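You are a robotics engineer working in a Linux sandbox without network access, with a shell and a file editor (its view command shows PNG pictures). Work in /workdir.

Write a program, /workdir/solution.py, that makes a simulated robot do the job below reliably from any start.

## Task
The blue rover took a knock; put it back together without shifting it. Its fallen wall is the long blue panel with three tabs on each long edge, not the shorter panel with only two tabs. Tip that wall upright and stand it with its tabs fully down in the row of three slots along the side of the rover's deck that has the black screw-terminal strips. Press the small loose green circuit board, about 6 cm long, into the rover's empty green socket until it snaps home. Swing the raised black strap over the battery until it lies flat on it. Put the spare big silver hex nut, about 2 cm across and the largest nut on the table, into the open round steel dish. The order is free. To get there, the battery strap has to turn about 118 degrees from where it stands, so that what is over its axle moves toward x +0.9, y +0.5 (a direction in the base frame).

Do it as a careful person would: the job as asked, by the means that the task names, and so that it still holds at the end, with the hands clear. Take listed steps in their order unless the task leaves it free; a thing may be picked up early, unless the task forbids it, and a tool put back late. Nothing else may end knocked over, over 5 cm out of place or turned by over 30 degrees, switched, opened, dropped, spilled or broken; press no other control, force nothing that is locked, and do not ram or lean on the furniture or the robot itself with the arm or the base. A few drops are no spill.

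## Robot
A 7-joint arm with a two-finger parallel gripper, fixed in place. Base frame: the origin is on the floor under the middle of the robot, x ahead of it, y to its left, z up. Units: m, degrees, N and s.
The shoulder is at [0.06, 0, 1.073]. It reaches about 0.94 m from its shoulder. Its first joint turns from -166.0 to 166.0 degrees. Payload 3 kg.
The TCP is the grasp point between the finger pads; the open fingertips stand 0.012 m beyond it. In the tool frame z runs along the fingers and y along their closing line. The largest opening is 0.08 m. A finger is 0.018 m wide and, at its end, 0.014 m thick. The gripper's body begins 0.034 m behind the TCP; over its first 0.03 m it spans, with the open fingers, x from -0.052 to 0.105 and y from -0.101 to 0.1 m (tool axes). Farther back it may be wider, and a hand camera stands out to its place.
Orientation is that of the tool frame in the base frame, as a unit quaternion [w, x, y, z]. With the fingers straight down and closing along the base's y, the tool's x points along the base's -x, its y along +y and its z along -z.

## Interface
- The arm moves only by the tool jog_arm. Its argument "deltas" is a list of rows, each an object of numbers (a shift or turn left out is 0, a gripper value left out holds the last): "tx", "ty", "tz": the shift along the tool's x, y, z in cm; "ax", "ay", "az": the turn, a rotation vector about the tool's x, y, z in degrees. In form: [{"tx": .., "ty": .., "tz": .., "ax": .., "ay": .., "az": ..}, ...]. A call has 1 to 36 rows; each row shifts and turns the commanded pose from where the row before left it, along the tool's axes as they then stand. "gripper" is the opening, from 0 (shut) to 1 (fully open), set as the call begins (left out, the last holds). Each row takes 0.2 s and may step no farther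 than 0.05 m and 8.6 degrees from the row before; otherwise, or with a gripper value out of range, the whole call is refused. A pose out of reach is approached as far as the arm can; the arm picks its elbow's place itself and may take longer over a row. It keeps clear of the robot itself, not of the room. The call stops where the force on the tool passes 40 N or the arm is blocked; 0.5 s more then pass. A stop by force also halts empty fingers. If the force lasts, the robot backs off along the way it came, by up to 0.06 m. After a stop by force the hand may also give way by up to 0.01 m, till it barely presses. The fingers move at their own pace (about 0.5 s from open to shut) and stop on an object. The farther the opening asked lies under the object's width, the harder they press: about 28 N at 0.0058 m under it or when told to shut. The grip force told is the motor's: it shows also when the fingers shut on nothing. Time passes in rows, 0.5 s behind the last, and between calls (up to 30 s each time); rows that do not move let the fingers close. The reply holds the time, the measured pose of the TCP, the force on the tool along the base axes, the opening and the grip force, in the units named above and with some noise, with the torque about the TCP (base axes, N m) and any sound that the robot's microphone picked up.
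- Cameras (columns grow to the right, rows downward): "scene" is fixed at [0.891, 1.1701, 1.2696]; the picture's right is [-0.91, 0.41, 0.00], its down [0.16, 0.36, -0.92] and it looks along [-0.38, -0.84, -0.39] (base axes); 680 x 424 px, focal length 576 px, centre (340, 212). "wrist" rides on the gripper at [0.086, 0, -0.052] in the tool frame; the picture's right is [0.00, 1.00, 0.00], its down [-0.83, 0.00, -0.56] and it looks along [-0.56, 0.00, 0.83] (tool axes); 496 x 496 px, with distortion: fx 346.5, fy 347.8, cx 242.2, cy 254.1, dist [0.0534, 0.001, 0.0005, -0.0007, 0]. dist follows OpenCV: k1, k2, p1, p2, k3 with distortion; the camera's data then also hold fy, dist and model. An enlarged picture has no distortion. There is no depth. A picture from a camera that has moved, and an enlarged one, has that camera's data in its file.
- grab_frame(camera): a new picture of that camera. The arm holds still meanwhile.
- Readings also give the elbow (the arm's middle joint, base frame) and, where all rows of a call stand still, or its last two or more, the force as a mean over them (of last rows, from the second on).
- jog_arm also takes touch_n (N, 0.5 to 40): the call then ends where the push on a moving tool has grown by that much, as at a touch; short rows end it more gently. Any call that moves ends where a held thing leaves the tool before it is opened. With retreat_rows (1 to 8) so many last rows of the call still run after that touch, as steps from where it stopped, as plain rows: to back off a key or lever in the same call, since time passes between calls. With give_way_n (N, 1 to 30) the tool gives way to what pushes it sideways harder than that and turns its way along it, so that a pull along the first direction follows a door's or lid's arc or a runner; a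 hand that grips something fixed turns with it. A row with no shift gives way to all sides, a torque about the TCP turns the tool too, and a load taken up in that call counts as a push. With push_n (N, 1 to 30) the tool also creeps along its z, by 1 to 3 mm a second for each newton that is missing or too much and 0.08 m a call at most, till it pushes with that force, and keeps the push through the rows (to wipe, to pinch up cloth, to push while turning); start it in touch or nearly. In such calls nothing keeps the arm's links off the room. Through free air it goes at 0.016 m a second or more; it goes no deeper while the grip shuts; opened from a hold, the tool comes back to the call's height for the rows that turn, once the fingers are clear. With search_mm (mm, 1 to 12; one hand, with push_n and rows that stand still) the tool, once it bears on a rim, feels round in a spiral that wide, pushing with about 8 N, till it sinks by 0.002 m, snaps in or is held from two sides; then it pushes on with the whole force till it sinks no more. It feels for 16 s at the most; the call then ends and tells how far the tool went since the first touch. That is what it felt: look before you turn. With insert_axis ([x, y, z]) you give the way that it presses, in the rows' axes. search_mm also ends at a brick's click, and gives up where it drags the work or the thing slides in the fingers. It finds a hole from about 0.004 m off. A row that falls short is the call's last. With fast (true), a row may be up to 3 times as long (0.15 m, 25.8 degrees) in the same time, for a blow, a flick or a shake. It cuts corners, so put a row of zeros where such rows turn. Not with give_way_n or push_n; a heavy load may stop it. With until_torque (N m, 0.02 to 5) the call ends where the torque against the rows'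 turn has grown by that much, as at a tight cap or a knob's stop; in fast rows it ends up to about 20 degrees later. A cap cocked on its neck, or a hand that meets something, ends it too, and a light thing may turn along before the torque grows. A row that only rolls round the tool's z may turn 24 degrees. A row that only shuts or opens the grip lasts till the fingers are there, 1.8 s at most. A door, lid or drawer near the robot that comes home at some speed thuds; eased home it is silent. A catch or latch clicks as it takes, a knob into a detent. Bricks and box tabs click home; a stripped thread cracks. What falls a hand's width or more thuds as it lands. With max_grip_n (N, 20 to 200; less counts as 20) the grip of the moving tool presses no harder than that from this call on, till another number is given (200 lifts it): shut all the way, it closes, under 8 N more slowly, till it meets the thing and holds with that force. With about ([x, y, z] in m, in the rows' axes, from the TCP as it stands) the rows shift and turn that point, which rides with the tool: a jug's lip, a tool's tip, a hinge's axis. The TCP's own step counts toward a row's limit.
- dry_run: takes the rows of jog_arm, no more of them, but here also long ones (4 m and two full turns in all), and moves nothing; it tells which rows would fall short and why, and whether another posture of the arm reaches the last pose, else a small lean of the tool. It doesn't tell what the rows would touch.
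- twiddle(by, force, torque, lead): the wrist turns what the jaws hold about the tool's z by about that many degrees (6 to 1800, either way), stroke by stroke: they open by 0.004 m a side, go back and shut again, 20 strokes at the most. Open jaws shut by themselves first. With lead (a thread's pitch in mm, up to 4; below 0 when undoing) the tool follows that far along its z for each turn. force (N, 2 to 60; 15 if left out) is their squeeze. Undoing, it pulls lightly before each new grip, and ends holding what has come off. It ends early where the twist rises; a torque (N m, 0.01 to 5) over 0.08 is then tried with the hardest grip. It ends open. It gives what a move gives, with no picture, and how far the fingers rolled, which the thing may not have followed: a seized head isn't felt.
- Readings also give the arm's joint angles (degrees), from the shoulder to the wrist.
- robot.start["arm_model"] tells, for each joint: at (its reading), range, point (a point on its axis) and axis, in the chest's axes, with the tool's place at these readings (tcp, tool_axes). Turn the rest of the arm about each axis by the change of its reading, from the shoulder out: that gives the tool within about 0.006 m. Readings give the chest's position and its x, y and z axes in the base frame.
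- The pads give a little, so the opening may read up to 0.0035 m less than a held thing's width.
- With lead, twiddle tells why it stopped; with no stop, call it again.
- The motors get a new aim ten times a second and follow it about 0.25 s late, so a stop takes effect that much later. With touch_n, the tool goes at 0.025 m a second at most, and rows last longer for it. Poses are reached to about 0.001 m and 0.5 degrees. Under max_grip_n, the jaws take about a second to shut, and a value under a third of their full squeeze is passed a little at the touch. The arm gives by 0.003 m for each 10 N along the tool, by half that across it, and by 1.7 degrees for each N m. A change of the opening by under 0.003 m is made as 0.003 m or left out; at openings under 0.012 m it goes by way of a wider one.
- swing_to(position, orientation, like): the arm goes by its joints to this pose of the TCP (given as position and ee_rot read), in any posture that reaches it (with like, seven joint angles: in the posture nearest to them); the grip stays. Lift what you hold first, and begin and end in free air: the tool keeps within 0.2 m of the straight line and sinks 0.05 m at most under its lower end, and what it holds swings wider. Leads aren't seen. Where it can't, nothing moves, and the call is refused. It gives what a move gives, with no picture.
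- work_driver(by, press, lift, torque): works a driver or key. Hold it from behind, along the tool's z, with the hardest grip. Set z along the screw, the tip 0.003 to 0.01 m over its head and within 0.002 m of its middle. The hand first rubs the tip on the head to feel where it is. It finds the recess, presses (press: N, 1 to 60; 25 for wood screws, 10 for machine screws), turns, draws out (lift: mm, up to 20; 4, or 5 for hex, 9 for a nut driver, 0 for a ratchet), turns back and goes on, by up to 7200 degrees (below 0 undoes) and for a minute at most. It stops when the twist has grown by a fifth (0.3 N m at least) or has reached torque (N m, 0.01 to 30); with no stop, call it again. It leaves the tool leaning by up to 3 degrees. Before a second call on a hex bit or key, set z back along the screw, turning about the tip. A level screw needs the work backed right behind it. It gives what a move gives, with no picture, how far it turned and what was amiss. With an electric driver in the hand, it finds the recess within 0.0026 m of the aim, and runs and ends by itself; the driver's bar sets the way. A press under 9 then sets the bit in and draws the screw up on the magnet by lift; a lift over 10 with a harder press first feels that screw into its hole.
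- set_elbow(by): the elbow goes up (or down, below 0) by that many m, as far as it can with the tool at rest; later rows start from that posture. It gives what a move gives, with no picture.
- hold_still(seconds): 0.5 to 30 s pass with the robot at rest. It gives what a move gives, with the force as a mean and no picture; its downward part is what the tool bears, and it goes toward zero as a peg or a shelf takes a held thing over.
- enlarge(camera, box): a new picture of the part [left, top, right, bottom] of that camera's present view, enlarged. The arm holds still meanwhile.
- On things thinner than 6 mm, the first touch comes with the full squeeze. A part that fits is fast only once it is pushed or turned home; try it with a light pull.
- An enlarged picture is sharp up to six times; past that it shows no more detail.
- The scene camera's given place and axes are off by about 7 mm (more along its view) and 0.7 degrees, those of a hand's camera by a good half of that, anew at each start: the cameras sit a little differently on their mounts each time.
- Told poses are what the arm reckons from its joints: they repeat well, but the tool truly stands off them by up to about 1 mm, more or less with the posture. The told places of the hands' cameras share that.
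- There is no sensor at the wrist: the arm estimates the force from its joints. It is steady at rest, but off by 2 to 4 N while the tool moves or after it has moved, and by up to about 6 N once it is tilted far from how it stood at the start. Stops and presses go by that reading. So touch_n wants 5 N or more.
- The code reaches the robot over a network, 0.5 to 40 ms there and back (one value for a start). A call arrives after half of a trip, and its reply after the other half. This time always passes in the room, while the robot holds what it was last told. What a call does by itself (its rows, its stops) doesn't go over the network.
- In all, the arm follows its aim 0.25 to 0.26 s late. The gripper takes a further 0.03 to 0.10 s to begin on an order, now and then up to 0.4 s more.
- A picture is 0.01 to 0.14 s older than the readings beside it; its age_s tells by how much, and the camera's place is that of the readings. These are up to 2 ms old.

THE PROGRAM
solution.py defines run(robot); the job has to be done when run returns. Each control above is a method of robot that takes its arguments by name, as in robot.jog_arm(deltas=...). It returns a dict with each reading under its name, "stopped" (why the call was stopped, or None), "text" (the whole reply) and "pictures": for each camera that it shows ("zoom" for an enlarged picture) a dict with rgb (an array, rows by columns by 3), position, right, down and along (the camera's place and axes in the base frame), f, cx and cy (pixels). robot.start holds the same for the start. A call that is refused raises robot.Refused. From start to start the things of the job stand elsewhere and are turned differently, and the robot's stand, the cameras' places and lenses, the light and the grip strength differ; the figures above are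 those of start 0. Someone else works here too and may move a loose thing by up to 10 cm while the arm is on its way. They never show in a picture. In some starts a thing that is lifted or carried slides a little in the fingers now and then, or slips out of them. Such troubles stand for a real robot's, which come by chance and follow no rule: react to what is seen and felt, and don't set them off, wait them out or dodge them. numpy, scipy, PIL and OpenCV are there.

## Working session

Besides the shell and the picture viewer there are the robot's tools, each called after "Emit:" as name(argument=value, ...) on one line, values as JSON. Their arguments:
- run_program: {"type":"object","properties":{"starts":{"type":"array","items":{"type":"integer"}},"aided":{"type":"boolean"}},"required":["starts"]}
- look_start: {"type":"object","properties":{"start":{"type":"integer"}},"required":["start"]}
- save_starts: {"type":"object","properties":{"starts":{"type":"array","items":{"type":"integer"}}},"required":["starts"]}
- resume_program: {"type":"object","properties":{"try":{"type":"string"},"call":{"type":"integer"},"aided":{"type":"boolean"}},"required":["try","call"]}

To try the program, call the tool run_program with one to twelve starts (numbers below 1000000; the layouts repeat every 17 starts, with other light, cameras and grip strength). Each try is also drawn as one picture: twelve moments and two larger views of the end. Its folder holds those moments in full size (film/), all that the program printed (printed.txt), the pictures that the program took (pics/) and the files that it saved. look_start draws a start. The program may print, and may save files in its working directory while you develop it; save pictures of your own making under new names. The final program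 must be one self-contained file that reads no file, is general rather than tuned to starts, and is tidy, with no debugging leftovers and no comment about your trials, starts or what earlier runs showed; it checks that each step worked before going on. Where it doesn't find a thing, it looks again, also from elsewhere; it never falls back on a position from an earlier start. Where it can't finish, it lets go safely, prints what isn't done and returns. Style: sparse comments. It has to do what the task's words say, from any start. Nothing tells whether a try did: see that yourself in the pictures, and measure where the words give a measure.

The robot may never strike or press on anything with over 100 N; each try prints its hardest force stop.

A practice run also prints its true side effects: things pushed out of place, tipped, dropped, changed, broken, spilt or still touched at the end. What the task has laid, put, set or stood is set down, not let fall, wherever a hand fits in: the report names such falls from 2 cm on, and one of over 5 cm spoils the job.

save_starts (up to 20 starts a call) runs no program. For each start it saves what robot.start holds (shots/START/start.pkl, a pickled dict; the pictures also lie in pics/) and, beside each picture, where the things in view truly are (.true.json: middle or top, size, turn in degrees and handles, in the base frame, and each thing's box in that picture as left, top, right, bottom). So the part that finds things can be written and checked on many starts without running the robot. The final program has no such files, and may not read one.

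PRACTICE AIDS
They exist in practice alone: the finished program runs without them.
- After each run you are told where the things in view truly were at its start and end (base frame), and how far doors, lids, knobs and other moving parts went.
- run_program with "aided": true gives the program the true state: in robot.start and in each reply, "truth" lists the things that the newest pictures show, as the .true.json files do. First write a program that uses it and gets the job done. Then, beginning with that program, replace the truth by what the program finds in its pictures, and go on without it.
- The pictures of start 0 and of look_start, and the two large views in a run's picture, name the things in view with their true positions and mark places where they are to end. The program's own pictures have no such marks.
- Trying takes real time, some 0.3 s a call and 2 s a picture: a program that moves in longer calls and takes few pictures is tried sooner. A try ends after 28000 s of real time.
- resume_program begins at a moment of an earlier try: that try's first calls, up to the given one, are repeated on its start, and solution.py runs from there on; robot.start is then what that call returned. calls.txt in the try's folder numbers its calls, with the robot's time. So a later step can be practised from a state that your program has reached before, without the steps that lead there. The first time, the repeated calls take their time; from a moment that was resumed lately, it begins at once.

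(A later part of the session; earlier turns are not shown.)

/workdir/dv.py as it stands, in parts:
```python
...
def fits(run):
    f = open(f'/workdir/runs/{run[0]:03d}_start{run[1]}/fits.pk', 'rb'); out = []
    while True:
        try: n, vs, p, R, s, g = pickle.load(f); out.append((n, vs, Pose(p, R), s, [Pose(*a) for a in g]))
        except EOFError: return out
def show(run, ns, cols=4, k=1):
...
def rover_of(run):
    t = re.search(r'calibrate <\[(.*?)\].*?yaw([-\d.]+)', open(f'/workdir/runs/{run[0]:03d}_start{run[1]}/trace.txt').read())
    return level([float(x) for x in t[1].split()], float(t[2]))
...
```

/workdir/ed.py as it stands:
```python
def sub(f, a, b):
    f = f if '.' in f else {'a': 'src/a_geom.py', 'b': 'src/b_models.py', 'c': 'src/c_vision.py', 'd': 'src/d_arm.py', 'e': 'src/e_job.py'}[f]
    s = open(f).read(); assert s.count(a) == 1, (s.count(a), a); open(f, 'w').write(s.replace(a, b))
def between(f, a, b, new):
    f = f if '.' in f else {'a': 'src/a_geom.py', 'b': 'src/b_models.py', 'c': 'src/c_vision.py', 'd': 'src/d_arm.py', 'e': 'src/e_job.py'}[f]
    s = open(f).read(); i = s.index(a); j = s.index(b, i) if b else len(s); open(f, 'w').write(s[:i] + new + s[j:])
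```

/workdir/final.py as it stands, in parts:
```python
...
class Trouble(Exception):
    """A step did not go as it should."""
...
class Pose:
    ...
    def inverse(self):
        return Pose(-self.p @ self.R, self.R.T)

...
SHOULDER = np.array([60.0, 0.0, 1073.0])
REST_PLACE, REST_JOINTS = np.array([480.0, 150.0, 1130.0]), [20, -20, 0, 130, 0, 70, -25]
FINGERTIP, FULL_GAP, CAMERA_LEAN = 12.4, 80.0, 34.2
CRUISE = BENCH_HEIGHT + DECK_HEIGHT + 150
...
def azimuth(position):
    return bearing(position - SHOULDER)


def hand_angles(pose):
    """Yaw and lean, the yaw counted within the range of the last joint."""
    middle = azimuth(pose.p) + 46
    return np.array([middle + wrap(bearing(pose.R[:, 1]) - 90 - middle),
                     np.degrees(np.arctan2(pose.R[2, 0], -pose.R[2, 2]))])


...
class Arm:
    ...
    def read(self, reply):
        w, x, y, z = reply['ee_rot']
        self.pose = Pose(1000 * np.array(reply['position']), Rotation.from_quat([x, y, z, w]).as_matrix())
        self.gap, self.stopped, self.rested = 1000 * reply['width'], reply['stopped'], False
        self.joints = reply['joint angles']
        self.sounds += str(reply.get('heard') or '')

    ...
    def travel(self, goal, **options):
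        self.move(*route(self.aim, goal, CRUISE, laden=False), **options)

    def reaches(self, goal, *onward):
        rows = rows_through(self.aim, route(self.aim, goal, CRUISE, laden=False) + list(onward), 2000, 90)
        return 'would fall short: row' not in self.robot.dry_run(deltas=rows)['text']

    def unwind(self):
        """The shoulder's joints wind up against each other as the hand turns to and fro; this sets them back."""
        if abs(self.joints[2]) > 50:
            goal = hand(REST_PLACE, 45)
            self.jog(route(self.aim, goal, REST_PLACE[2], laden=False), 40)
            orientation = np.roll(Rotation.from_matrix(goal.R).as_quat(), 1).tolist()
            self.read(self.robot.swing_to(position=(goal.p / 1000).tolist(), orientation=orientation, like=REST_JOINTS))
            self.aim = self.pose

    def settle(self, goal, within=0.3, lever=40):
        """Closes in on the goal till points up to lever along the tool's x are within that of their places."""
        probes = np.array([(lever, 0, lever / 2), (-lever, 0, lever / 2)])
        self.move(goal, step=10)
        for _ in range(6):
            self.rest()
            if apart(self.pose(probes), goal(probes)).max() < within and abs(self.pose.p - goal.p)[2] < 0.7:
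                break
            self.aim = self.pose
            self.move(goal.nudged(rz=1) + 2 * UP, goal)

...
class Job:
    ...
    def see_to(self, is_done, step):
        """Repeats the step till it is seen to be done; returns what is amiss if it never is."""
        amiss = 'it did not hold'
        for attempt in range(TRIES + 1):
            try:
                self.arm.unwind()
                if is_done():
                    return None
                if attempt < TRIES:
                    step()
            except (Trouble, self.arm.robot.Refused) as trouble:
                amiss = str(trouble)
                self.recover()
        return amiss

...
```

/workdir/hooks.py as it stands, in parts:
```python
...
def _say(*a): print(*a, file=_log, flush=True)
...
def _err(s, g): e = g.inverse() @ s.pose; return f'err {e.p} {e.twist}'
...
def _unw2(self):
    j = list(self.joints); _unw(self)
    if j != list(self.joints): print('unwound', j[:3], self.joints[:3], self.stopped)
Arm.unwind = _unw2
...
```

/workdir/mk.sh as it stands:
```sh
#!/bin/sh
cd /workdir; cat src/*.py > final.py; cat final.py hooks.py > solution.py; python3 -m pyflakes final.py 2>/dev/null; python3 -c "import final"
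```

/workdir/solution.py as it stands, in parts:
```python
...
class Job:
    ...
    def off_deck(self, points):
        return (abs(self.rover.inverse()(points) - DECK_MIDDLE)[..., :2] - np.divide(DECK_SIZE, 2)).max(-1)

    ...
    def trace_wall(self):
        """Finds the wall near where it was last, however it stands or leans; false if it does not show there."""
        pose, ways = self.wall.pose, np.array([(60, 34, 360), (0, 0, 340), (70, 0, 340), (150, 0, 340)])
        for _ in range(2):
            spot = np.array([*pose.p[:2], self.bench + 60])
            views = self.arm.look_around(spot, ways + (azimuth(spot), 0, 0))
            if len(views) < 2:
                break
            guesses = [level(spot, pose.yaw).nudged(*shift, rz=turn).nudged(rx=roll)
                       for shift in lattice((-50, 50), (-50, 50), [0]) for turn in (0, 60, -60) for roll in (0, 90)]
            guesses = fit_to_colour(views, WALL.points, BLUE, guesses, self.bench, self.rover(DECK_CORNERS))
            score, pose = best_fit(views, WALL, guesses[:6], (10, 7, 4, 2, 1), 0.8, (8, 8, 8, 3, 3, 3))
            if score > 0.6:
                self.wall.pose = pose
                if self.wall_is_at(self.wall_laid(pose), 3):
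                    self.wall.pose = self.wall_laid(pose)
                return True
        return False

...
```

```bash
cd /workdir; python3 - <<'EOF'
from ed import *
between('d', '    def unwind(', '    def settle(', '')
sub('d', "REST_PLACE, REST_JOINTS = np.array([480.0, 150.0, 1130.0]), [20, -20, 0, 130, 0, 70, -25]\n", "")
sub('d', '''laden=False), **options)

''', '''laden=False), **options)
        if goal.p[2] > CRUISE and abs(self.joints[2]) > 35:
            self.unwind()

    def unwind(self):
        """The elbow drifts sideways as the hand turns to and fro; this brings it back over the arm."""
        aim, heading = self.aim, azimuth(self.aim.p)
        like = [heading, 10, 0, self.joints[3], 0, self.joints[5], heading - hand_angles(aim)[0]]
        orientation = np.roll(Rotation.from_matrix(aim.R).as_quat(), 1)
        with suppress(self.robot.Refused):
            self.read(self.robot.swing_to(position=(aim.p / 1000).tolist(), orientation=orientation.tolist(),
                                          like=[float(angle) for angle in like]))
        if self.stopped:
            self.aim = self.pose
            raise Trouble(f'a swing ended early ({self.stopped})')

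''')
sub('e', "                self.arm.unwind()\n", "")
sub('hooks.py', "print('unwound', j[:3], self.joints[:3], self.stopped)", "_say('unwound', j, self.joints, self.stopped, _err(self, self.aim)); print('unwound', j, self.joints, file=_jl)")
EOF
./mk.sh; cat > tw.py <<'EOF'
from dv import *
import re
def cases(runs):
    out = []
    for run in runs:
        T = open(f'runs/{run[0]:03d}_start{run[1]}/trace.txt').read().split('\n'); F = fits(run); rover = rover_of(run)
        truths = [[float(x) for x in re.findall(r'-?[\d.]+', l.split('true')[1])] for l in open(f'runs/{run[0]:03d}_start{run[1]}/printed.txt') if l.startswith(' est')]
        k = 0
        for l in T:
            if l.startswith('   fit wall'):
                n = int(l.split()[2][1:]); f = [f for f in F if f[0] == 'wall' and f[1][0] == n and len(f[1]) > 1]
                if f and k < len(truths) and truths[k]: out.append((run, f[0][1], rover, truths[k], f[0][3], f[0][2]))
            if 'find_wall' in l: k += 1
    return out
if __name__ == '__main__':
    for run, ns, rover, truth, s, p in cases([(29, s) for s in (1, 2, 3, 5, 7, 9)]):
        if s < 0.7: print(run, ns, f'{s:.2f}', rover.inverse()(p.p) - truth[:3], p.R[:, 1] @ rover.R, truth[1])
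EOF
python3 tw.py; python3 -c "
from dv import *
show((29,9),[43,44,45,46,47,48,49,50],4)"
```

```text
(29, 1) [51, 52, 53, 54] 0.50 [ 1.73  0.36 -1.06] [-0.  0.  1.] 27.3
(29, 1) [55, 56, 57, 58] 0.51 [ 1.42  0.23 -1.19] [-0.  0.  1.] 27.3
(29, 1) [68, 69, 70, 71] 0.51 [ 1.51  0.48 -0.65] [-0.  0.  1.] 27.3
(29, 1) [72, 73, 74] 0.59 [ 1.31  0.36 -0.69] [-0.  0.  1.] 27.3
(29, 1) [84, 85, 86, 87] 0.52 [ 1.49  0.29 -1.14] [-0.  0.  1.] 27.3
(29, 1) [88, 89, 90, 91] 0.50 [ 1.42  0.31 -0.88] [-0.01  0.    1.  ] 27.3
(29, 1) [101, 102, 103, 104] 0.52 [ 1.3  -0.02 -0.6 ] [-0.  0.  1.] 27.3
(29, 1) [105, 106, 107] 0.39 [-1.91  0.54 -0.65] [0.14 0.   0.99] 27.3
(29, 1) [117, 118, 119, 120] 0.52 [ 1.17 -0.05 -0.75] [0. 0. 1.] 27.3
(29, 1) [121, 122, 123] 0.60 [ 1.33  0.32 -0.82] [-0.  0.  1.] 27.3
(29, 2) [46, 47, 48, 49] 0.57 [-0.5  -0.23 -0.79] [0. 0. 1.] 55.0
(29, 2) [50, 51, 52, 53] 0.58 [-0.54  0.12 -0.39] [0. 0. 1.] 55.0
(29, 2) [63, 64, 65, 66] 0.56 [-0.46 -0.03 -0.44] [0. 0. 1.] 55.0
(29, 2) [67, 68, 69, 70] 0.59 [-0.51  0.01 -0.61] [0.01 0.   1.  ] 55.0
(29, 2) [80, 81, 82, 83] 0.58 [-0.53 -0.11 -0.6 ] [ 0. -0.  1.] 55.0
(29, 2) [84, 85, 86, 87] 0.57 [-0.55 -0.17 -0.46] [0. 0. 1.] 55.0
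(29, 2) [97, 98, 99, 100] 0.57 [-0.48 -0.14 -0.57] [ 0. -0.  1.] 55.0
(29, 2) [101, 102, 103, 104] 0.58 [-0.59 -0.11 -0.97] [ 0.01 -0.    1.  ] 55.0
(29, 2) [114, 115, 116, 117] 0.58 [-0.41  0.2  -0.59] [0. 0. 1.] 55.0
(29, 2) [118, 119, 120, 121] 0.57 [-0.42  0.07 -0.5 ] [ 0. -0.  1.] 55.0
(29, 3) [40, 41, 42, 43] 0.64 [-0.85  0.37 -0.95] [0. 0. 1.] 84.0
(29, 3) [65, 66, 67, 68] 0.48 [-0.12  0.01 -0.9 ] [0. 0. 1.] 38.4
(29, 3) [69, 70, 71, 72] 0.44 [-2.21 -0.1  -1.06] [ 0.11 -0.    0.99] 38.4
(29, 3) [83, 84, 85, 86] 0.43 [-0.15  0.03 -1.03] [0.01 0.   1.  ] 38.4
(29, 3) [87, 88, 89, 90] 0.51 [ 0.5   0.29 -0.94] [-0.  0.  1.] 38.4
(29, 3) [101, 102, 103, 104] 0.48 [-0.23 -0.37 -1.27] [0. 0. 1.] 38.4
(29, 3) [105, 106, 107, 108] 0.51 [ 0.58  0.22 -0.77] [-0.    0.01  1.  ] 38.4
(29, 3) [119, 120, 121, 122] 0.48 [-0.28 -0.13 -1.1 ] [0.01 0.   1.  ] 38.4
(29, 3) [123, 124, 125, 126] 0.49 [-0.43 -0.32 -0.69] [0. 0. 1.] 38.4
(29, 5) [46, 47, 48, 49] 0.47 [ 1.61  0.67 -1.08] [-0.01  0.    1.  ] 24.2
(29, 5) [50, 51, 52, 53] 0.48 [ 1.22  0.5  -0.83] [-0.  0.  1.] 24.2
(29, 5) [63, 64, 65, 66] 0.48 [ 1.37  0.61 -0.42] [-0.  0.  1.] 24.2
(29, 5) [67, 68, 69, 70] 0.39 [-1.87  0.6  -0.75] [ 0.12 -0.    0.99] 24.2
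(29, 5) [80, 81, 82, 83] 0.47 [ 1.34  0.64 -0.74] [-0.01  0.    1.  ] 24.2
(29, 5) [84, 85, 86, 87] 0.36 [-1.82  0.79 -0.77] [ 0.12 -0.    0.99] 24.2
(29, 5) [97, 98, 99, 100] 0.38 [-2.06  0.74 -0.46] [0.12 0.   0.99] 24.2
(29, 5) [101, 102, 103, 104] 0.47 [ 1.04  0.26 -0.67] [-0.  0.  1.] 24.2
(29, 5) [114, 115, 116, 117] 0.48 [ 1.29  0.73 -0.98] [-0.01  0.    1.  ] 24.2
(29, 5) [118, 119, 120, 121] 0.48 [ 1.1   0.77 -0.92] [-0.01 -0.    1.  ] 24.2
(29, 7) [39, 40, 41, 42] 0.63 [-0.04 -1.01 -0.8 ] [-0. -0.  1.] 81.3
(29, 7) [59, 60, 61, 62] 0.49 [ 0.37 -0.21 -0.66] [ 0. -0.  1.] 23.1
(29, 7) [63, 64, 65, 66] 0.52 [ 0.32 -0.29 -0.63] [0. 0. 1.] 23.1
(29, 7) [77, 78, 79, 80] 0.49 [ 0.3  -0.74 -0.36] [0. 0. 1.] 23.1
(29, 7) [81, 82, 83, 84] 0.52 [ 0.42 -0.68 -0.12] [-0.  0.  1.] 23.1
(29, 7) [95, 96, 97, 98] 0.50 [ 0.65 -0.46 -0.56] [-0.  0.  1.] 23.1
(29, 7) [99, 100, 101, 102] 0.51 [ 0.39 -0.79 -0.36] [0. 0. 1.] 23.1
(29, 7) [113, 114, 115, 116] 0.50 [ 0.72 -0.67 -0.48] [-0.  0.  1.] 23.1
(29, 7) [117, 118, 119, 120] 0.52 [ 0.5  -0.4  -0.53] [-0.  0.  1.] 23.1
(29, 7) [131, 132, 133, 134] 0.51 [ 0.35 -0.81 -0.43] [0. 0. 1.] 23.1
(29, 7) [135, 136, 137, 138] 0.42 [-2.57 -0.73  0.41] [0.12 0.   0.99] 23.1
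(29, 9) [43, 44, 45, 46] 0.53 [ 0.5  -0.19 -0.47] [-0.  0.  1.] 60.1
(29, 9) [47, 48, 49, 50] 0.34 [-2.75  0.1  -0.91] [ 0.11 -0.    0.99] 60.1
(29, 9) [60, 61, 62, 63] 0.35 [-2.58 -0.04 -0.86] [0.1  0.   0.99] 60.1
(29, 9) [64, 65, 66, 67] 0.36 [-2.63 -0.1  -0.84] [ 0.11 -0.    0.99] 60.1
(29, 9) [71, 72, 73, 74] 0.53 [ 0.22 -0.13 -0.26] [-0.  0.  1.] 60.1
(29, 9) [75, 76, 77, 78] 0.52 [ 0.35 -0.04 -0.36] [-0.  0.  1.] 60.1
(29, 9) [88, 89, 90, 91] 0.54 [ 0.49 -0.06 -0.21] [-0.01 -0.    1.  ] 60.1
(29, 9) [92, 93, 94, 95] 0.52 [ 0.53 -0.15  0.04] [0. 0. 1.] 60.1
(29, 9) [105, 106, 107, 108] 0.51 [ 0.28 -0.11 -0.01] [0. 0. 1.] 60.1
(29, 9) [109, 110, 111, 112] 0.54 [ 0.33 -0.25  0.11] [-0.  0.  1.] 60.1
```

View /workdir/v/m.png

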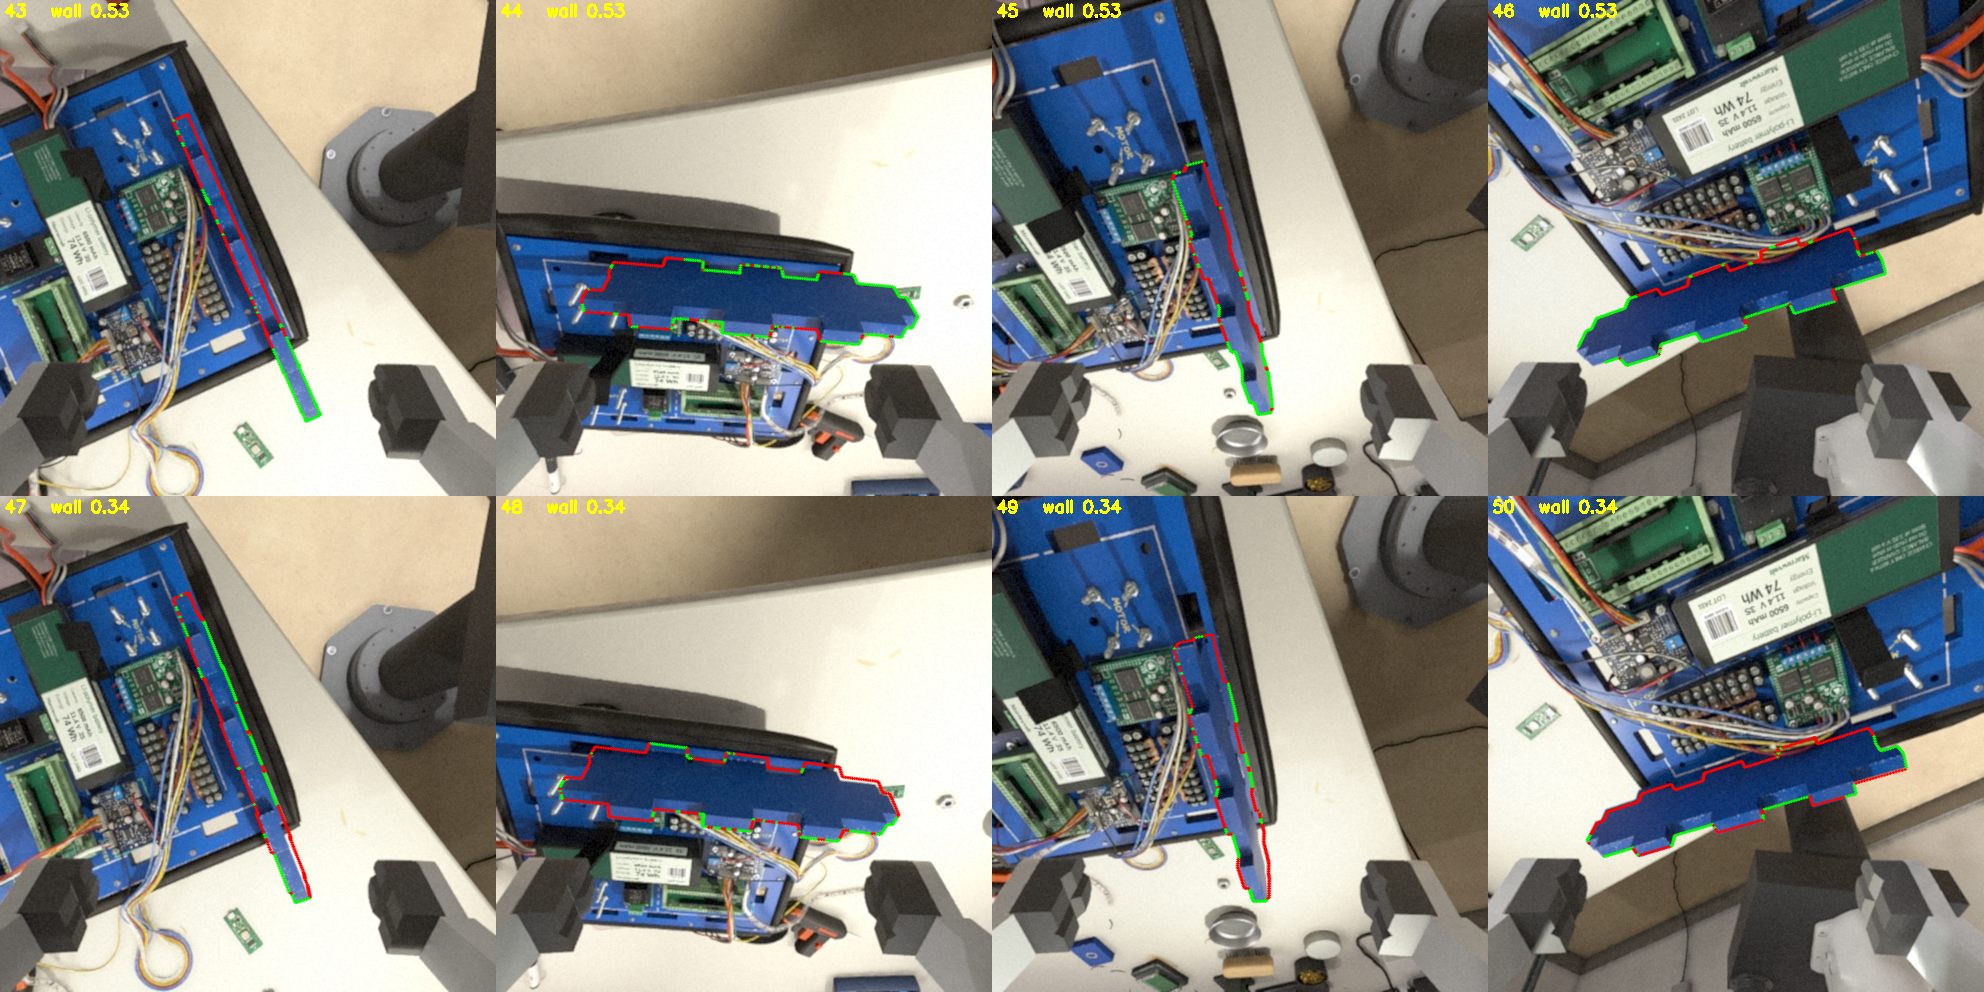

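```bash
cd /workdir; python3 - <<'EOF'
from ed import *
sub('e', '''            if score > 0.6:
                self.wall.pose = pose''', '''            # Edges that lie against the deck's own blue do not show.
            if score > (0.42 if self.off_deck(pose.p) < 20 else 0.6):
                self.wall.pose = pose''')
EOF
./mk.sh; cat h_drop.py >> solution.py; echo "MODE='wall'" >> solution.py
```

```text
(no output)
```

Emit:
run_program(starts=[1,2,3,5,7,9], aided=true)

```text
start 1: the program ran to its end; ended at 719 s after 563 calls; force stops 0; side effects: wall panel on the floor; picture: runs/031_start1/film.png
truly, at the start (base frame, m): slotted wall panel middle [0.269, 0.518, 0.746], turned -60.0 degrees; far deck slots top [0.508, 0.282, 0.812], turned 120.0 degrees; rover chassis middle [0.574, 0.429, 0.805], turned 120.0 degrees; battery strap middle [0.61, 0.269, 0.88], turned to 120.0 degrees (shut -3.0, open 170.0); nut middle [0.403, 0.615, 0.744], turned 135.0 degrees; steel parts dish middle [0.332, 0.709, 0.752], turned 137.0 degrees; motor nut middle [0.573, 0.241, 0.827], turned 120.0 degrees; motor nut middle [0.595, 0.254, 0.827], turned 120.0 degrees; motor nut middle [0.587, 0.214, 0.827], turned 120.0 degrees; rover battery middle [0.636, 0.307, 0.839], turned 120.0 degrees; motor nut middle [0.611, 0.226, 0.827], turned 120.0 degrees
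truly, at the end (base frame, m): slotted wall panel middle [0.377, -0.101, 0.006], turned -111.0 degrees; far deck slots top [0.508, 0.282, 0.812], turned 120.0 degrees; rover chassis middle [0.574, 0.429, 0.805], turned 120.0 degrees; battery strap middle [0.61, 0.269, 0.88], turned to 120.1 degrees (shut -3.0, open 170.0); nut middle [0.403, 0.615, 0.744], turned 135.0 degrees; steel parts dish middle [0.332, 0.709, 0.752], turned 137.0 degrees; motor nut middle [0.587, 0.214, 0.827], turned 120.0 degrees; motor nut middle [0.573, 0.241, 0.827], turned 120.0 degrees; motor nut middle [0.611, 0.226, 0.827], turned 120.0 degrees; drive wheel middle [0.555, 0.212, 0.778], turned to 0.0 degrees (shut 0.0, open 360.0); motor nut middle [0.595, 0.254, 0.827], turned 120.0 degrees; balance wire middle [0.693, 0.156, 0.798]; balance wire middle [0.696, 0.157, 0.799]; balance wire middle [0.698, 0.158, 0.798]; balance board middle [0.661, 0.032, 0.744], turned 135.0 degrees; balance wire middle [0.701, 0.16, 0.798]
truly, parts that move: battery strap turns from -3 (shut) to 170 (open) degrees: 120 at the start, 120 to 120.1 on the way, 120.1 at the end; drive wheel turns from 0 (shut) to 360 (open) degrees: 0 at the start, 0 to 0 on the way, 0 at the end; test button slides from 0 (shut) to 1 (open) mm: -0 at the start, -0 to -0 on the way, -0 at the end; brass wool slides from 0 (shut) to 11 (open) mm: -0 at the start, -0 to -0 on the way, -0 at the end; work lamp switch slides from 0 (shut) to 8 (open) mm: 8 at the start, 8 to 8 on the way, 8 at the end; drive wheel turns from 0 (shut) to 360 (open) degrees: 0 at the start, 0 to 0 on the way, 0 at the end; drive wheel turns from 0 (shut) to 360 (open) degrees: 0 at the start, 0 to 0 on the way, 0 at the end; light switch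 slides from 0 (shut) to 3 (open) mm: 0 at the start, 0 to 0 on the way, 0 at the end
 est [-87.6 325.7 -78.6] x [0. 1. 0.] y [-1.  0.  0.] true (array([-88.3, 323.7, -79. ]), -90, 90)
T: forced drop of wall at 229 [ -1. 222. 113.]
 est [ -0.4 247.3 -15.7] x [-0.01 -0.93  0.38] y [0.   0.38 0.93] true (array([ -0.9, 247.3, -16. ]), 89, 22)
 est [-45.9 326.5 -48.8] x [-0. -1.  0.] y [ 0. -0.  1.] true (array([-46.5, 325.9, -48. ]), 90, 0)
T: forced drop of wall at 8 [ -0.   1. 111.]
 est [ 0.4 16.4 36.8] x [ 0. -1. -0.] y [ 0. -0.  1.] true (array([ 0. , 16.4, 37. ]), 90, 0)
T: forced drop of wall at 40 [ -4.  48. 154.]
 est [ -4.3  47.8 122.2] x [ 0. -1. -0.] y [ 0.01 -0.    1.  ] true (array([-306.6, -265.5, -819. ]), -141, 90)
T: the wall was not found [-204. -159.  223.]
 est [ -4.3  47.8 122.2] x [ 0. -1. -0.] y [ 0.01 -0.    1.  ] true (array([-306.6, -265.5, -819. ]), -141, 90)
T: the wall was not found [-204. -160.  223.]
 est [ -4.3  47.8 122.2] x [ 0. -1. -0.] y [ 0.01 -0.    1.  ] true (array([-306.6, -265.5, -819. ]), -141, 90)
T: the wall was not found [-204. -159.  222.]
 est [ -4.3  47.8 122.2] x [ 0. -1. -0.] y [ 0.01 -0.    1.  ] true (array([-306.6, -265.5, -819. ]), -141, 90)
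T: the wall was not found [-204. -159.  222.]
 est [ -4.3  47.8 122.2] x [ 0. -1. -0.] y [ 0.01 -0.    1.  ] true (array([-306.6, -265.5, -819. ]), -141, 90)
T: the wall was not found [-203. -159.  221.]
the wall was not found

start 2: the program ran to its end; ended at 590 s after 406 calls; force stops 0; side effects: none; picture: runs/031_start2/film.png
truly, at the start (base frame, m): slotted wall panel middle [0.198, 0.518, 0.746], turned -60.0 degrees; rover chassis middle [0.504, 0.429, 0.805], turned 120.0 degrees; battery strap middle [0.54, 0.269, 0.88], turned to 120.0 degrees (shut -3.0, open 170.0); nut middle [0.332, 0.615, 0.744], turned 135.0 degrees; steel parts dish middle [0.283, 0.72, 0.752], turned -36.0 degrees; motor nut middle [0.517, 0.214, 0.827], turned 120.0 degrees; motor nut middle [0.503, 0.241, 0.827], turned 120.0 degrees; motor nut middle [0.54, 0.226, 0.827], turned 120.0 degrees; motor nut middle [0.524, 0.254, 0.827], turned 120.0 degrees; drive wheel middle [0.484, 0.212, 0.778], turned to 0.0 degrees (shut 0.0, open 360.0); balance board middle [0.59, 0.032, 0.744], turned 135.0 degrees; balance wire middle [0.622, 0.156, 0.798]; balance wire middle [0.625, 0.157, 0.799]; balance wire middle [0.627, 0.158, 0.798]; balance wire middle [0.63, 0.16, 0.798]; balance board lead middle [0.624, 0.003, 0.746]
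truly, at the end (base frame, m): slotted wall panel middle [0.442, 0.276, 0.849], turned 120.0 degrees; far deck slots top [0.438, 0.282, 0.812], turned 120.0 degrees; rover chassis middle [0.504, 0.429, 0.805], turned 120.0 degrees; battery strap middle [0.54, 0.269, 0.88], turned to 120.3 degrees (shut -3.0, open 170.0); nut middle [0.332, 0.615, 0.744], turned 135.0 degrees; steel parts dish middle [0.283, 0.72, 0.752], turned -36.0 degrees; rover battery middle [0.565, 0.307, 0.839], turned 120.0 degrees; light switch middle [0.514, 0.388, 0.837], slid to 0.0 (shut 0.0, open 0.003); reverse switch middle [0.517, 0.39, 0.837], slid to 0.0 (shut 0.0, open 0.003); test button middle [0.506, 0.404, 0.835], slid to -0.0 (shut 0.0, open 0.001); motor nut middle [0.524, 0.254, 0.827], turned 120.0 degrees; motor nut middle [0.503, 0.241, 0.827], turned 120.0 degrees; caster nut middle [0.482, 0.397, 0.827], turned 120.0 degrees; motor nut middle [0.54, 0.226, 0.827], turned 120.0 degrees; caster nut middle [0.53, 0.425, 0.827], turned 120.0 degrees; motor nut middle [0.517, 0.214, 0.827], turned 120.0 degrees
truly, parts that move: battery strap turns from -3 (shut) to 170 (open) degrees: 120 at the start, 120 to 120.3 on the way, 120.3 at the end; drive wheel turns from 0 (shut) to 360 (open) degrees: 0 at the start, 0 to 0 on the way, 0 at the end; test button slides from 0 (shut) to 1 (open) mm: -0 at the start, -0 to -0 on the way, -0 at the end; brass wool slides from 0 (shut) to 11 (open) mm: -0 at the start, -0 to -0 on the way, -0 at the end; work lamp switch slides from 0 (shut) to 8 (open) mm: 8 at the start, 8 to 8 on the way, 8 at the end; drive wheel turns from 0 (shut) to 360 (open) degrees: 0 at the start, 0 to 0 on the way, 0 at the end; drive wheel turns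 from 0 (shut) to 360 (open) degrees: 0 at the start, 0 to 0 on the way, 0 at the end; light switch slides from 0 (shut) to 3 (open) mm: -0 at the start, -0 to -0 on the way, 0 at the end
 est [-86.1 324.  -78.6] x [0.01 1.   0.  ] y [-1.    0.01  0.  ] true (array([-86.5, 325.2, -78.8]), -90, 90)
T: forced drop of wall at 276 [ -0. 268. 111.]
 est [ -0.8 283.6 -48.8] x [ 0.01 -1.    0.  ] y [0. 0. 1.] true (array([ -0.6, 284. , -47.8]), 91, 0)
 est [-44.3 323.4 -48.8] x [-0. -1.  0.] y [ 0. -0.  1.] true (array([-44. , 324.5, -47.8]), 90, 0)
T: forced drop of wall at 69 [ -1.  60. 111.]
 est [-0.2 75.2 36.4] x [-0. -1.  0.] y [0. 0. 1.] true (array([ 0.3, 76. , 37.2]), 90, 0)
 est [-44.3 323.8 -48.8] x [-0. -1.  0.] y [ 0. -0.  1.] true (array([-44. , 324.5, -47.8]), 90, 0)
T: forced drop of wall at 36 [ -0.  29. 112.]
 est [-0.2 44.1 36.2] x [-0. -1.  0.] y [0. 0. 1.] true (array([ 0.4, 44.6, 37.2]), 90, 0)
T: a move ended early (stopped in row 4: the held thing left the tool; th [  0.  44. 121.]
 est [-3.2 43.6 36.4] x [ 0. -1.  0.] y [-0.02  0.    1.  ] true (array([-3.7, 43.5, 37.2]), 90, 0)
 est [-43.1 322.6 -48.8] x [-0.01 -1.    0.  ] y [ 0. -0.  1.] true (array([-42.3, 323.5, -47.8]), 90, 0)
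None

start 3: the program ran to its end; ended at 657 s after 446 calls; force stops 0; side effects: none; picture: runs/031_start3/film.png
truly, at the start (base frame, m): slotted wall panel middle [0.269, 0.447, 0.746], turned -60.0 degrees; far deck slots top [0.508, 0.211, 0.812], turned 120.0 degrees; rover chassis middle [0.574, 0.358, 0.805], turned 120.0 degrees; battery strap middle [0.61, 0.198, 0.88], turned to 120.0 degrees (shut -3.0, open 170.0); nut middle [0.403, 0.544, 0.744], turned 135.0 degrees; steel parts dish middle [0.359, 0.651, 0.752], turned -41.0 degrees; work lamp switch middle [0.113, 0.515, 0.774], slid to 0.008 (shut 0.0, open 0.008); alcohol pad tin middle [0.184, 0.651, 0.749], turned 135.0 degrees; work lamp cord middle [0.077, 0.63, 0.754]; work lamp plug middle [-0.002, 0.641, 0.782], turned 135.0 degrees; brass wool middle [0.17, 0.735, 0.76], slid to -0.0 (shut 0.0, open 0.011); brass wool pot middle [0.17, 0.735, 0.752], turned 135.0 degrees; nail brush middle [0.297, 0.735, 0.757], turned -155.0 degrees; soldering station plug middle [-0.076, 0.716, 0.782], turned 135.0 degrees; controller module middle [0.446, 0.474, 0.742], turned 135.0 degrees; wire offcut middle [0.379, 0.716, 0.741], turned -116.0 degrees
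truly, at the end (base frame, m): slotted wall panel middle [0.511, 0.206, 0.849], turned 120.0 degrees; far deck slots top [0.508, 0.211, 0.812], turned 120.0 degrees; rover chassis middle [0.574, 0.358, 0.805], turned 120.0 degrees; battery strap middle [0.61, 0.198, 0.88], turned to 120.2 degrees (shut -3.0, open 170.0); nut middle [0.403, 0.544, 0.744], turned 135.0 degrees; steel parts dish middle [0.359, 0.651, 0.752], turned -41.0 degrees; rover battery middle [0.636, 0.236, 0.839], turned 120.0 degrees; reverse switch middle [0.588, 0.319, 0.837], slid to 0.0 (shut 0.0, open 0.003); test button middle [0.577, 0.333, 0.835], slid to -0.0 (shut 0.0, open 0.001); caster nut middle [0.553, 0.326, 0.827], turned 120.0 degrees; motor nut middle [0.573, 0.17, 0.827], turned 120.0 degrees; motor nut middle [0.611, 0.155, 0.827], turned 120.0 degrees; caster nut middle [0.601, 0.354, 0.827], turned 120.0 degrees; motor nut middle [0.587, 0.143, 0.827], turned 120.0 degrees; timber stand middle [0.63, 0.251, 0.776], turned 120.0 degrees; drive wheel middle [0.555, 0.142, 0.778], turned to 0.0 degrees (shut 0.0, open 360.0)
truly, parts that move: battery strap turns from -3 (shut) to 170 (open) degrees: 120 at the start, 120 to 120.2 on the way, 120.2 at the end; work lamp switch slides from 0 (shut) to 8 (open) mm: 8 at the start, 8 to 8 on the way, 8 at the end; brass wool slides from 0 (shut) to 11 (open) mm: -0 at the start, -0 to -0 on the way, -0 at the end; drive wheel turns from 0 (shut) to 360 (open) degrees: 0 at the start, 0 to 0 on the way, 0 at the end; drive wheel turns from 0 (shut) to 360 (open) degrees: 0 at the start, 0 to 0 on the way, 0 at the end; drive wheel turns from 0 (shut) to 360 (open) degrees: 0 at the start, 0 to 0 on the way, 0 at the end; test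 button slides from 0 (shut) to 1 (open) mm: -0 at the start, -0 to -0 on the way, -0 at the end; glue gun switch slides from 0 (shut) to 8 (open) mm: 0 at the start, 0 to 0 on the way, 0 at the end
 est [-86.3 324.8 -78.6] x [0.01 1.   0.  ] y [-1.    0.01  0.  ] true (array([-85.9, 324.7, -78.7]), -91, 90)
T: a move ended early (stopped in row 7: the held thing left the tool; th [-108.  333.  -29.]
 est [-82.8 326.  -78.6] x [0. 1. 0.] y [-1.  0.  0.] true (array([-83.1, 325.4, -78.7]), -91, 90)
T: the wall has slid in the fingers [ -0. 162.  84.]
 est [-45.  327.6 -48.8] x [ 0. -1.  0.] y [0. 0. 1.] true (array([-44.4, 328.1, -47.7]), 89, 0)
T: forced drop of wall at 146 [ -1. 138. 112.]
 est [ -0.4 184.3   4.4] x [ 0.   -0.83  0.56] y [0.01 0.56 0.83] true (array([ -0.2, 184.7,   5.3]), 89, 34)
 est [-43.5 323.8 -48.8] x [-0. -1.  0.] y [ 0. -0.  1.] true (array([-43.3, 324. , -47.7]), 89, 0)
T: forced drop of wall at 77 [ -0.  69. 114.]
 est [-1.3 84.6 36.8] x [ 0. -1.  0.] y [0.01 0.   1.  ] true (array([-1.4, 84.3, 37.3]), 89, 0)
T: forced drop of wall at 118 [ -9. 126. 153.]
 est [ -8.9 125.3  36.8] x [ 0. -1.  0.] y [0. 0. 1.] true (array([ -8.4, 125.6,  37.3]), 90, 0)
 est [-43.6 324.2 -48.8] x [ 0. -1.  0.] y [0. 0. 1.] true (array([-43.3, 324. , -47.7]), 89, 0)
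T: a move ended early (stopped in row 5: the held thing left the tool; th [-13. 324.  62.]
 est [ 22.5 318.7 -78.6] x [ 0.07 -1.    0.  ] y [1.   0.07 0.  ] true (array([ 23.6, 319.3, -78.7]), 93, 90)
 est [-86.3 325.9 -78.6] x [0.01 1.   0.  ] y [-1.    0.01  0.  ] true (array([-85.9, 324.7, -78.7]), -91, 90)
None

start 5: the program ran to its end; ended at 640 s after 450 calls; force stops 0; side effects: none; picture: runs/031_start5/film.png
truly, at the start (base frame, m): slotted wall panel middle [0.234, 0.482, 0.746], turned -60.0 degrees; rover chassis middle [0.539, 0.393, 0.805], turned 120.0 degrees; battery strap middle [0.575, 0.234, 0.88], turned to 120.0 degrees (shut -3.0, open 170.0); nut middle [0.368, 0.58, 0.744], turned 135.0 degrees; steel parts dish middle [0.32, 0.685, 0.752], turned 142.0 degrees; motor nut middle [0.552, 0.179, 0.827], turned 120.0 degrees; motor nut middle [0.538, 0.205, 0.827], turned 120.0 degrees; motor nut middle [0.575, 0.19, 0.827], turned 120.0 degrees; motor nut middle [0.559, 0.219, 0.827], turned 120.0 degrees; drive wheel middle [0.52, 0.177, 0.778], turned to 0.0 degrees (shut 0.0, open 360.0); balance wire middle [0.657, 0.121, 0.798]; balance wire middle [0.66, 0.121, 0.799]; balance board middle [0.626, -0.004, 0.744], turned 135.0 degrees; balance wire middle [0.663, 0.123, 0.798]; balance wire middle [0.665, 0.124, 0.798]; balance board lead middle [0.66, -0.032, 0.746]
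truly, at the end (base frame, m): slotted wall panel middle [0.476, 0.241, 0.849], turned 120.0 degrees; far deck slots top [0.473, 0.246, 0.812], turned 120.0 degrees; rover chassis middle [0.539, 0.393, 0.805], turned 120.0 degrees; battery strap middle [0.575, 0.234, 0.88], turned to 120.1 degrees (shut -3.0, open 170.0); nut middle [0.368, 0.58, 0.744], turned 135.0 degrees; steel parts dish middle [0.32, 0.685, 0.752], turned 142.0 degrees; rover battery middle [0.6, 0.271, 0.839], turned 120.0 degrees; reverse switch middle [0.552, 0.354, 0.837], slid to 0.0 (shut 0.0, open 0.003); test button middle [0.541, 0.369, 0.835], slid to -0.0 (shut 0.0, open 0.001); caster nut middle [0.518, 0.361, 0.827], turned 120.0 degrees; motor nut middle [0.538, 0.205, 0.827], turned 120.0 degrees; motor nut middle [0.575, 0.19, 0.827], turned 120.0 degrees; caster nut middle [0.566, 0.389, 0.827], turned 120.0 degrees; motor nut middle [0.552, 0.179, 0.827], turned 120.0 degrees; timber stand middle [0.595, 0.286, 0.776], turned 120.0 degrees; drive wheel middle [0.52, 0.177, 0.778], turned to 0.0 degrees (shut 0.0, open 360.0)
truly, parts that move: battery strap turns from -3 (shut) to 170 (open) degrees: 120 at the start, 120 to 120.1 on the way, 120.1 at the end; drive wheel turns from 0 (shut) to 360 (open) degrees: 0 at the start, 0 to 0 on the way, 0 at the end; test button slides from 0 (shut) to 1 (open) mm: -0 at the start, -0 to -0 on the way, -0 at the end; work lamp switch slides from 0 (shut) to 8 (open) mm: 8 at the start, 8 to 8 on the way, 8 at the end; brass wool slides from 0 (shut) to 11 (open) mm: -0 at the start, -0 to -0 on the way, -0 at the end; drive wheel turns from 0 (shut) to 360 (open) degrees: 0 at the start, 0 to 0 on the way, 0 at the end; drive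 wheel turns from 0 (shut) to 360 (open) degrees: 0 at the start, 0 to 0 on the way, 0 at the end; glue gun switch slides from 0 (shut) to 8 (open) mm: 0 at the start, 0 to 0 on the way, 0 at the end
 est [-89.3 324.8 -78.6] x [0. 1. 0.] y [-1.  0.  0.] true (array([-89.2, 322. , -78.8]), -90, 90)
T: forced drop of wall at 220 [ -1. 211. 113.]
 est [  1.  251.8 -16.8] x [-0.01 -0.93  0.37] y [0.   0.37 0.93] true (array([  0.6, 251.5, -16.8]), 90, 22)
 est [-45.4 325.5 -48.8] x [-0.01 -1.    0.  ] y [ 0. -0.  1.] true (array([-46. , 324.7, -47.8]), 90, 0)
T: forced drop of wall at 51 [ -2.  44. 110.]
 est [-2.6 57.1 36.5] x [ 0. -1. -0.] y [-0.01 -0.    1.  ] true (array([-3.7, 56.4, 37.2]), 90, 0)
 est [-46.7 325.1 -48.8] x [-0.01 -1.    0.  ] y [ 0. -0.  1.] true (array([-46.5, 323.8, -47.8]), 90, 0)
T: forced drop of wall at 7 [  1.  -1. 110.]
 est [ 1.  -1.3 80.1] x [-0. -1.  0.] y [-0.  0.  1.] true (array([ 0.9, 14.5, 37.2]), 91, 0)
T: the wall was not found [-185. -141.  209.]
 est [ 1.7 14.8 36.3] x [ 0.01 -1.    0.  ] y [-0.  0.  1.] true (array([ 0.9, 14.5, 37.2]), 91, 0)
 est [-46.7 325.1 -48.8] x [-0.01 -1.    0.  ] y [ 0. -0.  1.] true (array([-46.5, 323.8, -47.8]), 90, 0)
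None

start 7: the program ran to its end; ended at 244 s after 541 calls; force stops 1, the hardest at 40 N; side effects: none; picture: runs/031_start7/film.png
truly, at the start (base frame, m): slotted wall panel middle [0.198, 0.447, 0.746], turned -60.0 degrees; far deck slots top [0.438, 0.211, 0.812], turned 120.0 degrees; rover chassis middle [0.504, 0.358, 0.805], turned 120.0 degrees; battery strap middle [0.54, 0.198, 0.88], turned to 120.0 degrees (shut -3.0, open 170.0); nut middle [0.332, 0.544, 0.744], turned 135.0 degrees; steel parts dish middle [0.238, 0.606, 0.752], turned -43.0 degrees; motor nut middle [0.503, 0.17, 0.827], turned 120.0 degrees; motor nut middle [0.517, 0.143, 0.827], turned 120.0 degrees; motor nut middle [0.524, 0.183, 0.827], turned 120.0 degrees; motor nut middle [0.54, 0.155, 0.827], turned 120.0 degrees; rover battery middle [0.565, 0.236, 0.839], turned 120.0 degrees; drive wheel middle [0.484, 0.142, 0.778], turned to 0.0 degrees (shut 0.0, open 360.0); caster nut middle [0.482, 0.326, 0.827], turned 120.0 degrees; balance wire middle [0.622, 0.085, 0.798]; motor nut middle [0.637, 0.245, 0.827], turned 120.0 degrees; balance wire middle [0.625, 0.086, 0.799]
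truly, at the end (base frame, m): slotted wall panel middle [0.222, 0.434, 0.746], turned -23.0 degrees; rover chassis middle [0.504, 0.358, 0.805], turned 120.0 degrees; battery strap middle [0.54, 0.198, 0.88], turned to 120.0 degrees (shut -3.0, open 170.0); nut middle [0.332, 0.544, 0.744], turned 135.0 degrees; steel parts dish middle [0.238, 0.606, 0.752], turned -43.0 degrees; controller module middle [0.375, 0.474, 0.742], turned 135.0 degrees; work lamp switch middle [0.042, 0.515, 0.774], slid to 0.008 (shut 0.0, open 0.008); alcohol pad tin middle [0.113, 0.651, 0.749], turned 135.0 degrees; work lamp cord middle [0.006, 0.63, 0.754]; nail brush middle [0.226, 0.735, 0.757], turned -155.0 degrees; timber stand middle [0.559, 0.251, 0.776], turned 120.0 degrees; rover battery middle [0.565, 0.236, 0.839], turned 120.0 degrees; mandrel card middle [0.642, 0.511, 0.742], turned 136.0 degrees
truly, parts that move: battery strap turns from -3 (shut) to 170 (open) degrees: 120 at the start, 120 to 120 on the way, 120 at the end; drive wheel turns from 0 (shut) to 360 (open) degrees: 0 at the start, 0 to 0 on the way, 0 at the end; test button slides from 0 (shut) to 1 (open) mm: -0 at the start, -0 to -0 on the way, -0 at the end; work lamp switch slides from 0 (shut) to 8 (open) mm: 8 at the start, 8 to 8 on the way, 8 at the end; brass wool slides from 0 (shut) to 11 (open) mm: -0 at the start, -0 to -0 on the way, -0 at the end; drive wheel turns from 0 (shut) to 360 (open) degrees: 0 at the start, 0 to 0 on the way, 0 at the end; drive wheel turns from 0 (shut) to 360 (open) degrees: 0 at the start, 0 to 0 on the way, 0 at the end; light switch slides from 0 (shut) to 3 (open) mm: -0 at the start, -0 to -0 on the way, -0 at the end
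 est [-85.6 324.8 -78.6] x [0. 1. 0.] y [-1.  0.  0.] true (array([-86.9, 325. , -78.6]), -90, 90)
T: the wall has left its place [-155.  331.  -27.]
 est [-97.5 251.1 -78.6] x [0. 1. 0.] y [-1.  0.  0.] true (array([-98.3, 250.4, -78.6]), -90, 90)
 est [-85.2 325.1 -78.6] x [0. 1. 0.] y [-1.  0.  0.] true (array([-85.5, 325.3, -78.6]), -90, 90)
T: forced drop of wall at 227 [ -0. 219. 110.]
 est [ 25.4 244.6 -31. ] x [-0.1  -0.93  0.36] y [ 1.   -0.09  0.03] true (array([ 26. , 244.6, -30.6]), 84, 88)
T: a move ended early (None) [-77. 303. -52.]
 est [-73.8 301.4 -66.6] x [-0.61  0.79  0.09] y [-0.79 -0.61 -0.05] true (array([-72.8, 301.6, -78.6]), -53, 90)
T: the wall was not found [-78. 302. -37.]
 est [-73.8 301.4 -66.6] x [-0.61  0.79  0.09] y [-0.79 -0.61 -0.05] true (array([-72.8, 301.6, -78.6]), -53, 90)
T: the wall was not found [-79. 301. -28.]
 est [-73.8 301.4 -66.6] x [-0.61  0.79  0.09] y [-0.79 -0.61 -0.05] true (array([-72.8, 301.6, -78.6]), -53, 90)
T: the wall was not found [-80. 299. -19.]
 est [-73.8 301.4 -66.6] x [-0.61  0.79  0.09] y [-0.79 -0.61 -0.05] true (array([-72.8, 301.6, -78.6]), -53, 90)
T: the wall was not found [-80. 298. -10.]
 est [-73.8 301.4 -66.6] x [-0.61  0.79  0.09] y [-0.79 -0.61 -0.05] true (array([-72.8, 301.6, -78.6]), -53, 90)
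T: the wall was not found [-80. 297.  -3.]
the wall was not found

start 9: the program ran to its end; ended at 440 s after 455 calls; force stops 0; side effects: none; picture: runs/031_start9/film.png
truly, at the start (base frame, m): slotted wall panel middle [0.234, 0.482, 0.746], turned -60.0 degrees; far deck slots top [0.473, 0.246, 0.812], turned 120.0 degrees; rover chassis middle [0.539, 0.393, 0.805], turned 120.0 degrees; battery strap middle [0.575, 0.234, 0.88], turned to 120.0 degrees (shut -3.0, open 170.0); nut middle [0.368, 0.58, 0.744], turned 135.0 degrees; steel parts dish middle [0.317, 0.68, 0.752], turned -137.0 degrees; work lamp switch middle [0.078, 0.55, 0.774], slid to 0.008 (shut 0.0, open 0.008); alcohol pad tin middle [0.148, 0.686, 0.749], turned 135.0 degrees; work lamp cord middle [0.041, 0.665, 0.754]; work lamp plug middle [-0.037, 0.677, 0.782], turned 135.0 degrees; controller module middle [0.41, 0.509, 0.742], turned 135.0 degrees
truly, at the end (base frame, m): slotted wall panel middle [0.245, 0.466, 0.746], turned -22.0 degrees; rover chassis middle [0.539, 0.393, 0.805], turned 120.0 degrees; battery strap middle [0.575, 0.234, 0.88], turned to 120.1 degrees (shut -3.0, open 170.0); nut middle [0.368, 0.58, 0.744], turned 135.0 degrees; steel parts dish middle [0.317, 0.68, 0.752], turned -137.0 degrees; controller module middle [0.41, 0.509, 0.742], turned 135.0 degrees; alcohol pad tin middle [0.148, 0.686, 0.749], turned 135.0 degrees; work lamp cord middle [0.041, 0.665, 0.754]; nail brush middle [0.262, 0.771, 0.757], turned -155.0 degrees; brass wool middle [0.134, 0.771, 0.76], slid to -0.0 (shut 0.0, open 0.011); brass wool pot middle [0.134, 0.771, 0.752], turned 135.0 degrees; work lamp plug middle [-0.037,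 0.677, 0.782], turned 135.0 degrees; timber stand middle [0.595, 0.286, 0.776], turned 120.0 degrees; rover battery middle [0.6, 0.271, 0.839], turned 120.0 degrees; solder reel middle [0.26, 0.882, 0.77], turned 135.0 degrees; soldering iron rest middle [0.127, 0.877, 0.763], turned 135.0 degrees
truly, parts that move: battery strap turns from -3 (shut) to 170 (open) degrees: 120 at the start, 120 to 120.1 on the way, 120.1 at the end; work lamp switch slides from 0 (shut) to 8 (open) mm: 8 at the start, 8 to 8 on the way, 8 at the end; drive wheel turns from 0 (shut) to 360 (open) degrees: 0 at the start, 0 to 0 on the way, 0 at the end; drive wheel turns from 0 (shut) to 360 (open) degrees: 0 at the start, 0 to 0 on the way, 0 at the end; drive wheel turns from 0 (shut) to 360 (open) degrees: 0 at the start, 0 to 0 on the way, 0 at the end; test button slides from 0 (shut) to 1 (open) mm: -0 at the start, -0 to -0 on the way, -0 at the end; brass wool slides from 0 (shut) to 11 (open) mm: -0 at the start, -0 to -0 on the way, -0 at the end; light switch slides from 0 (shut) to 3 (open) mm: 0 at the start, 0 to 0 on the way, 0 at the end
 est [-87.4 324.1 -78.6] x [0.01 1.   0.  ] y [-1.    0.01  0.  ] true (array([-87.9, 323.5, -78. ]), -90, 90)
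T: the wall has left its place [-158.  331.  -26.]
 est [-86.8 269.  -78.6] x [0.01 1.   0.  ] y [-1.    0.01  0.  ] true (array([-86.5, 268.3, -78. ]), -90, 90)
 est [-86.4 324.5 -78.6] x [0.01 1.   0.  ] y [-1.    0.01  0.  ] true (array([-86.5, 323.8, -78. ]), -91, 90)
T: forced drop of wall at 242 [ -0. 234. 113.]
 est [  0.5 243.4 -14.2] x [-0.   -0.92  0.39] y [0.01 0.39 0.92] true (array([  0.6, 243. , -14. ]), 90, 23)
T: a move ended early (stopped in row 5: the held thing left the tool; th [  1. 254.  74.]
 est [  3.1 248.8 -15.6] x [-0.03 -0.93  0.38] y [0.01 0.38 0.93] true (array([  3.3, 249.6, -15. ]), 88, 22)
 est [-41.6 323.9 -48.8] x [-0. -1.  0.] y [ 0. -0.  1.] true (array([-41.3, 324.1, -47. ]), 90, 0)
T: forced drop of wall at 50 [  1.  42. 111.]
 est [ 0.8 58.3 37. ] x [ 0. -1.  0.] y [-0.01  0.    1.  ] true (array([ 1. , 58.8, 38. ]), 90, 0)
T: a move ended early (stopped in row 13: the held thing left the tool; t [-19. 173. 123.]
 est [ 16.8 230.1 -27.8] x [-0.16 -0.91  0.38] y [ 0.99 -0.15  0.06] true (array([ 17.3, 229.9, -27. ]), 80, 86)
T: a move ended early (None) [-93. 304. -45.]
 est [-88.2 303.1 -69.8] x [-0.62  0.78  0.05] y [-0.78 -0.62 -0.1 ] true (array([-86.5, 304.1, -78. ]), -52, 90)
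T: the wall was not found [-94. 302. -30.]
 est [-88.2 303.1 -69.8] x [-0.62  0.78  0.05] y [-0.78 -0.62 -0.1 ] true (array([-86.5, 304.1, -78. ]), -52, 90)
T: the wall was not found [-95. 302. -15.]
the wall was not found
```

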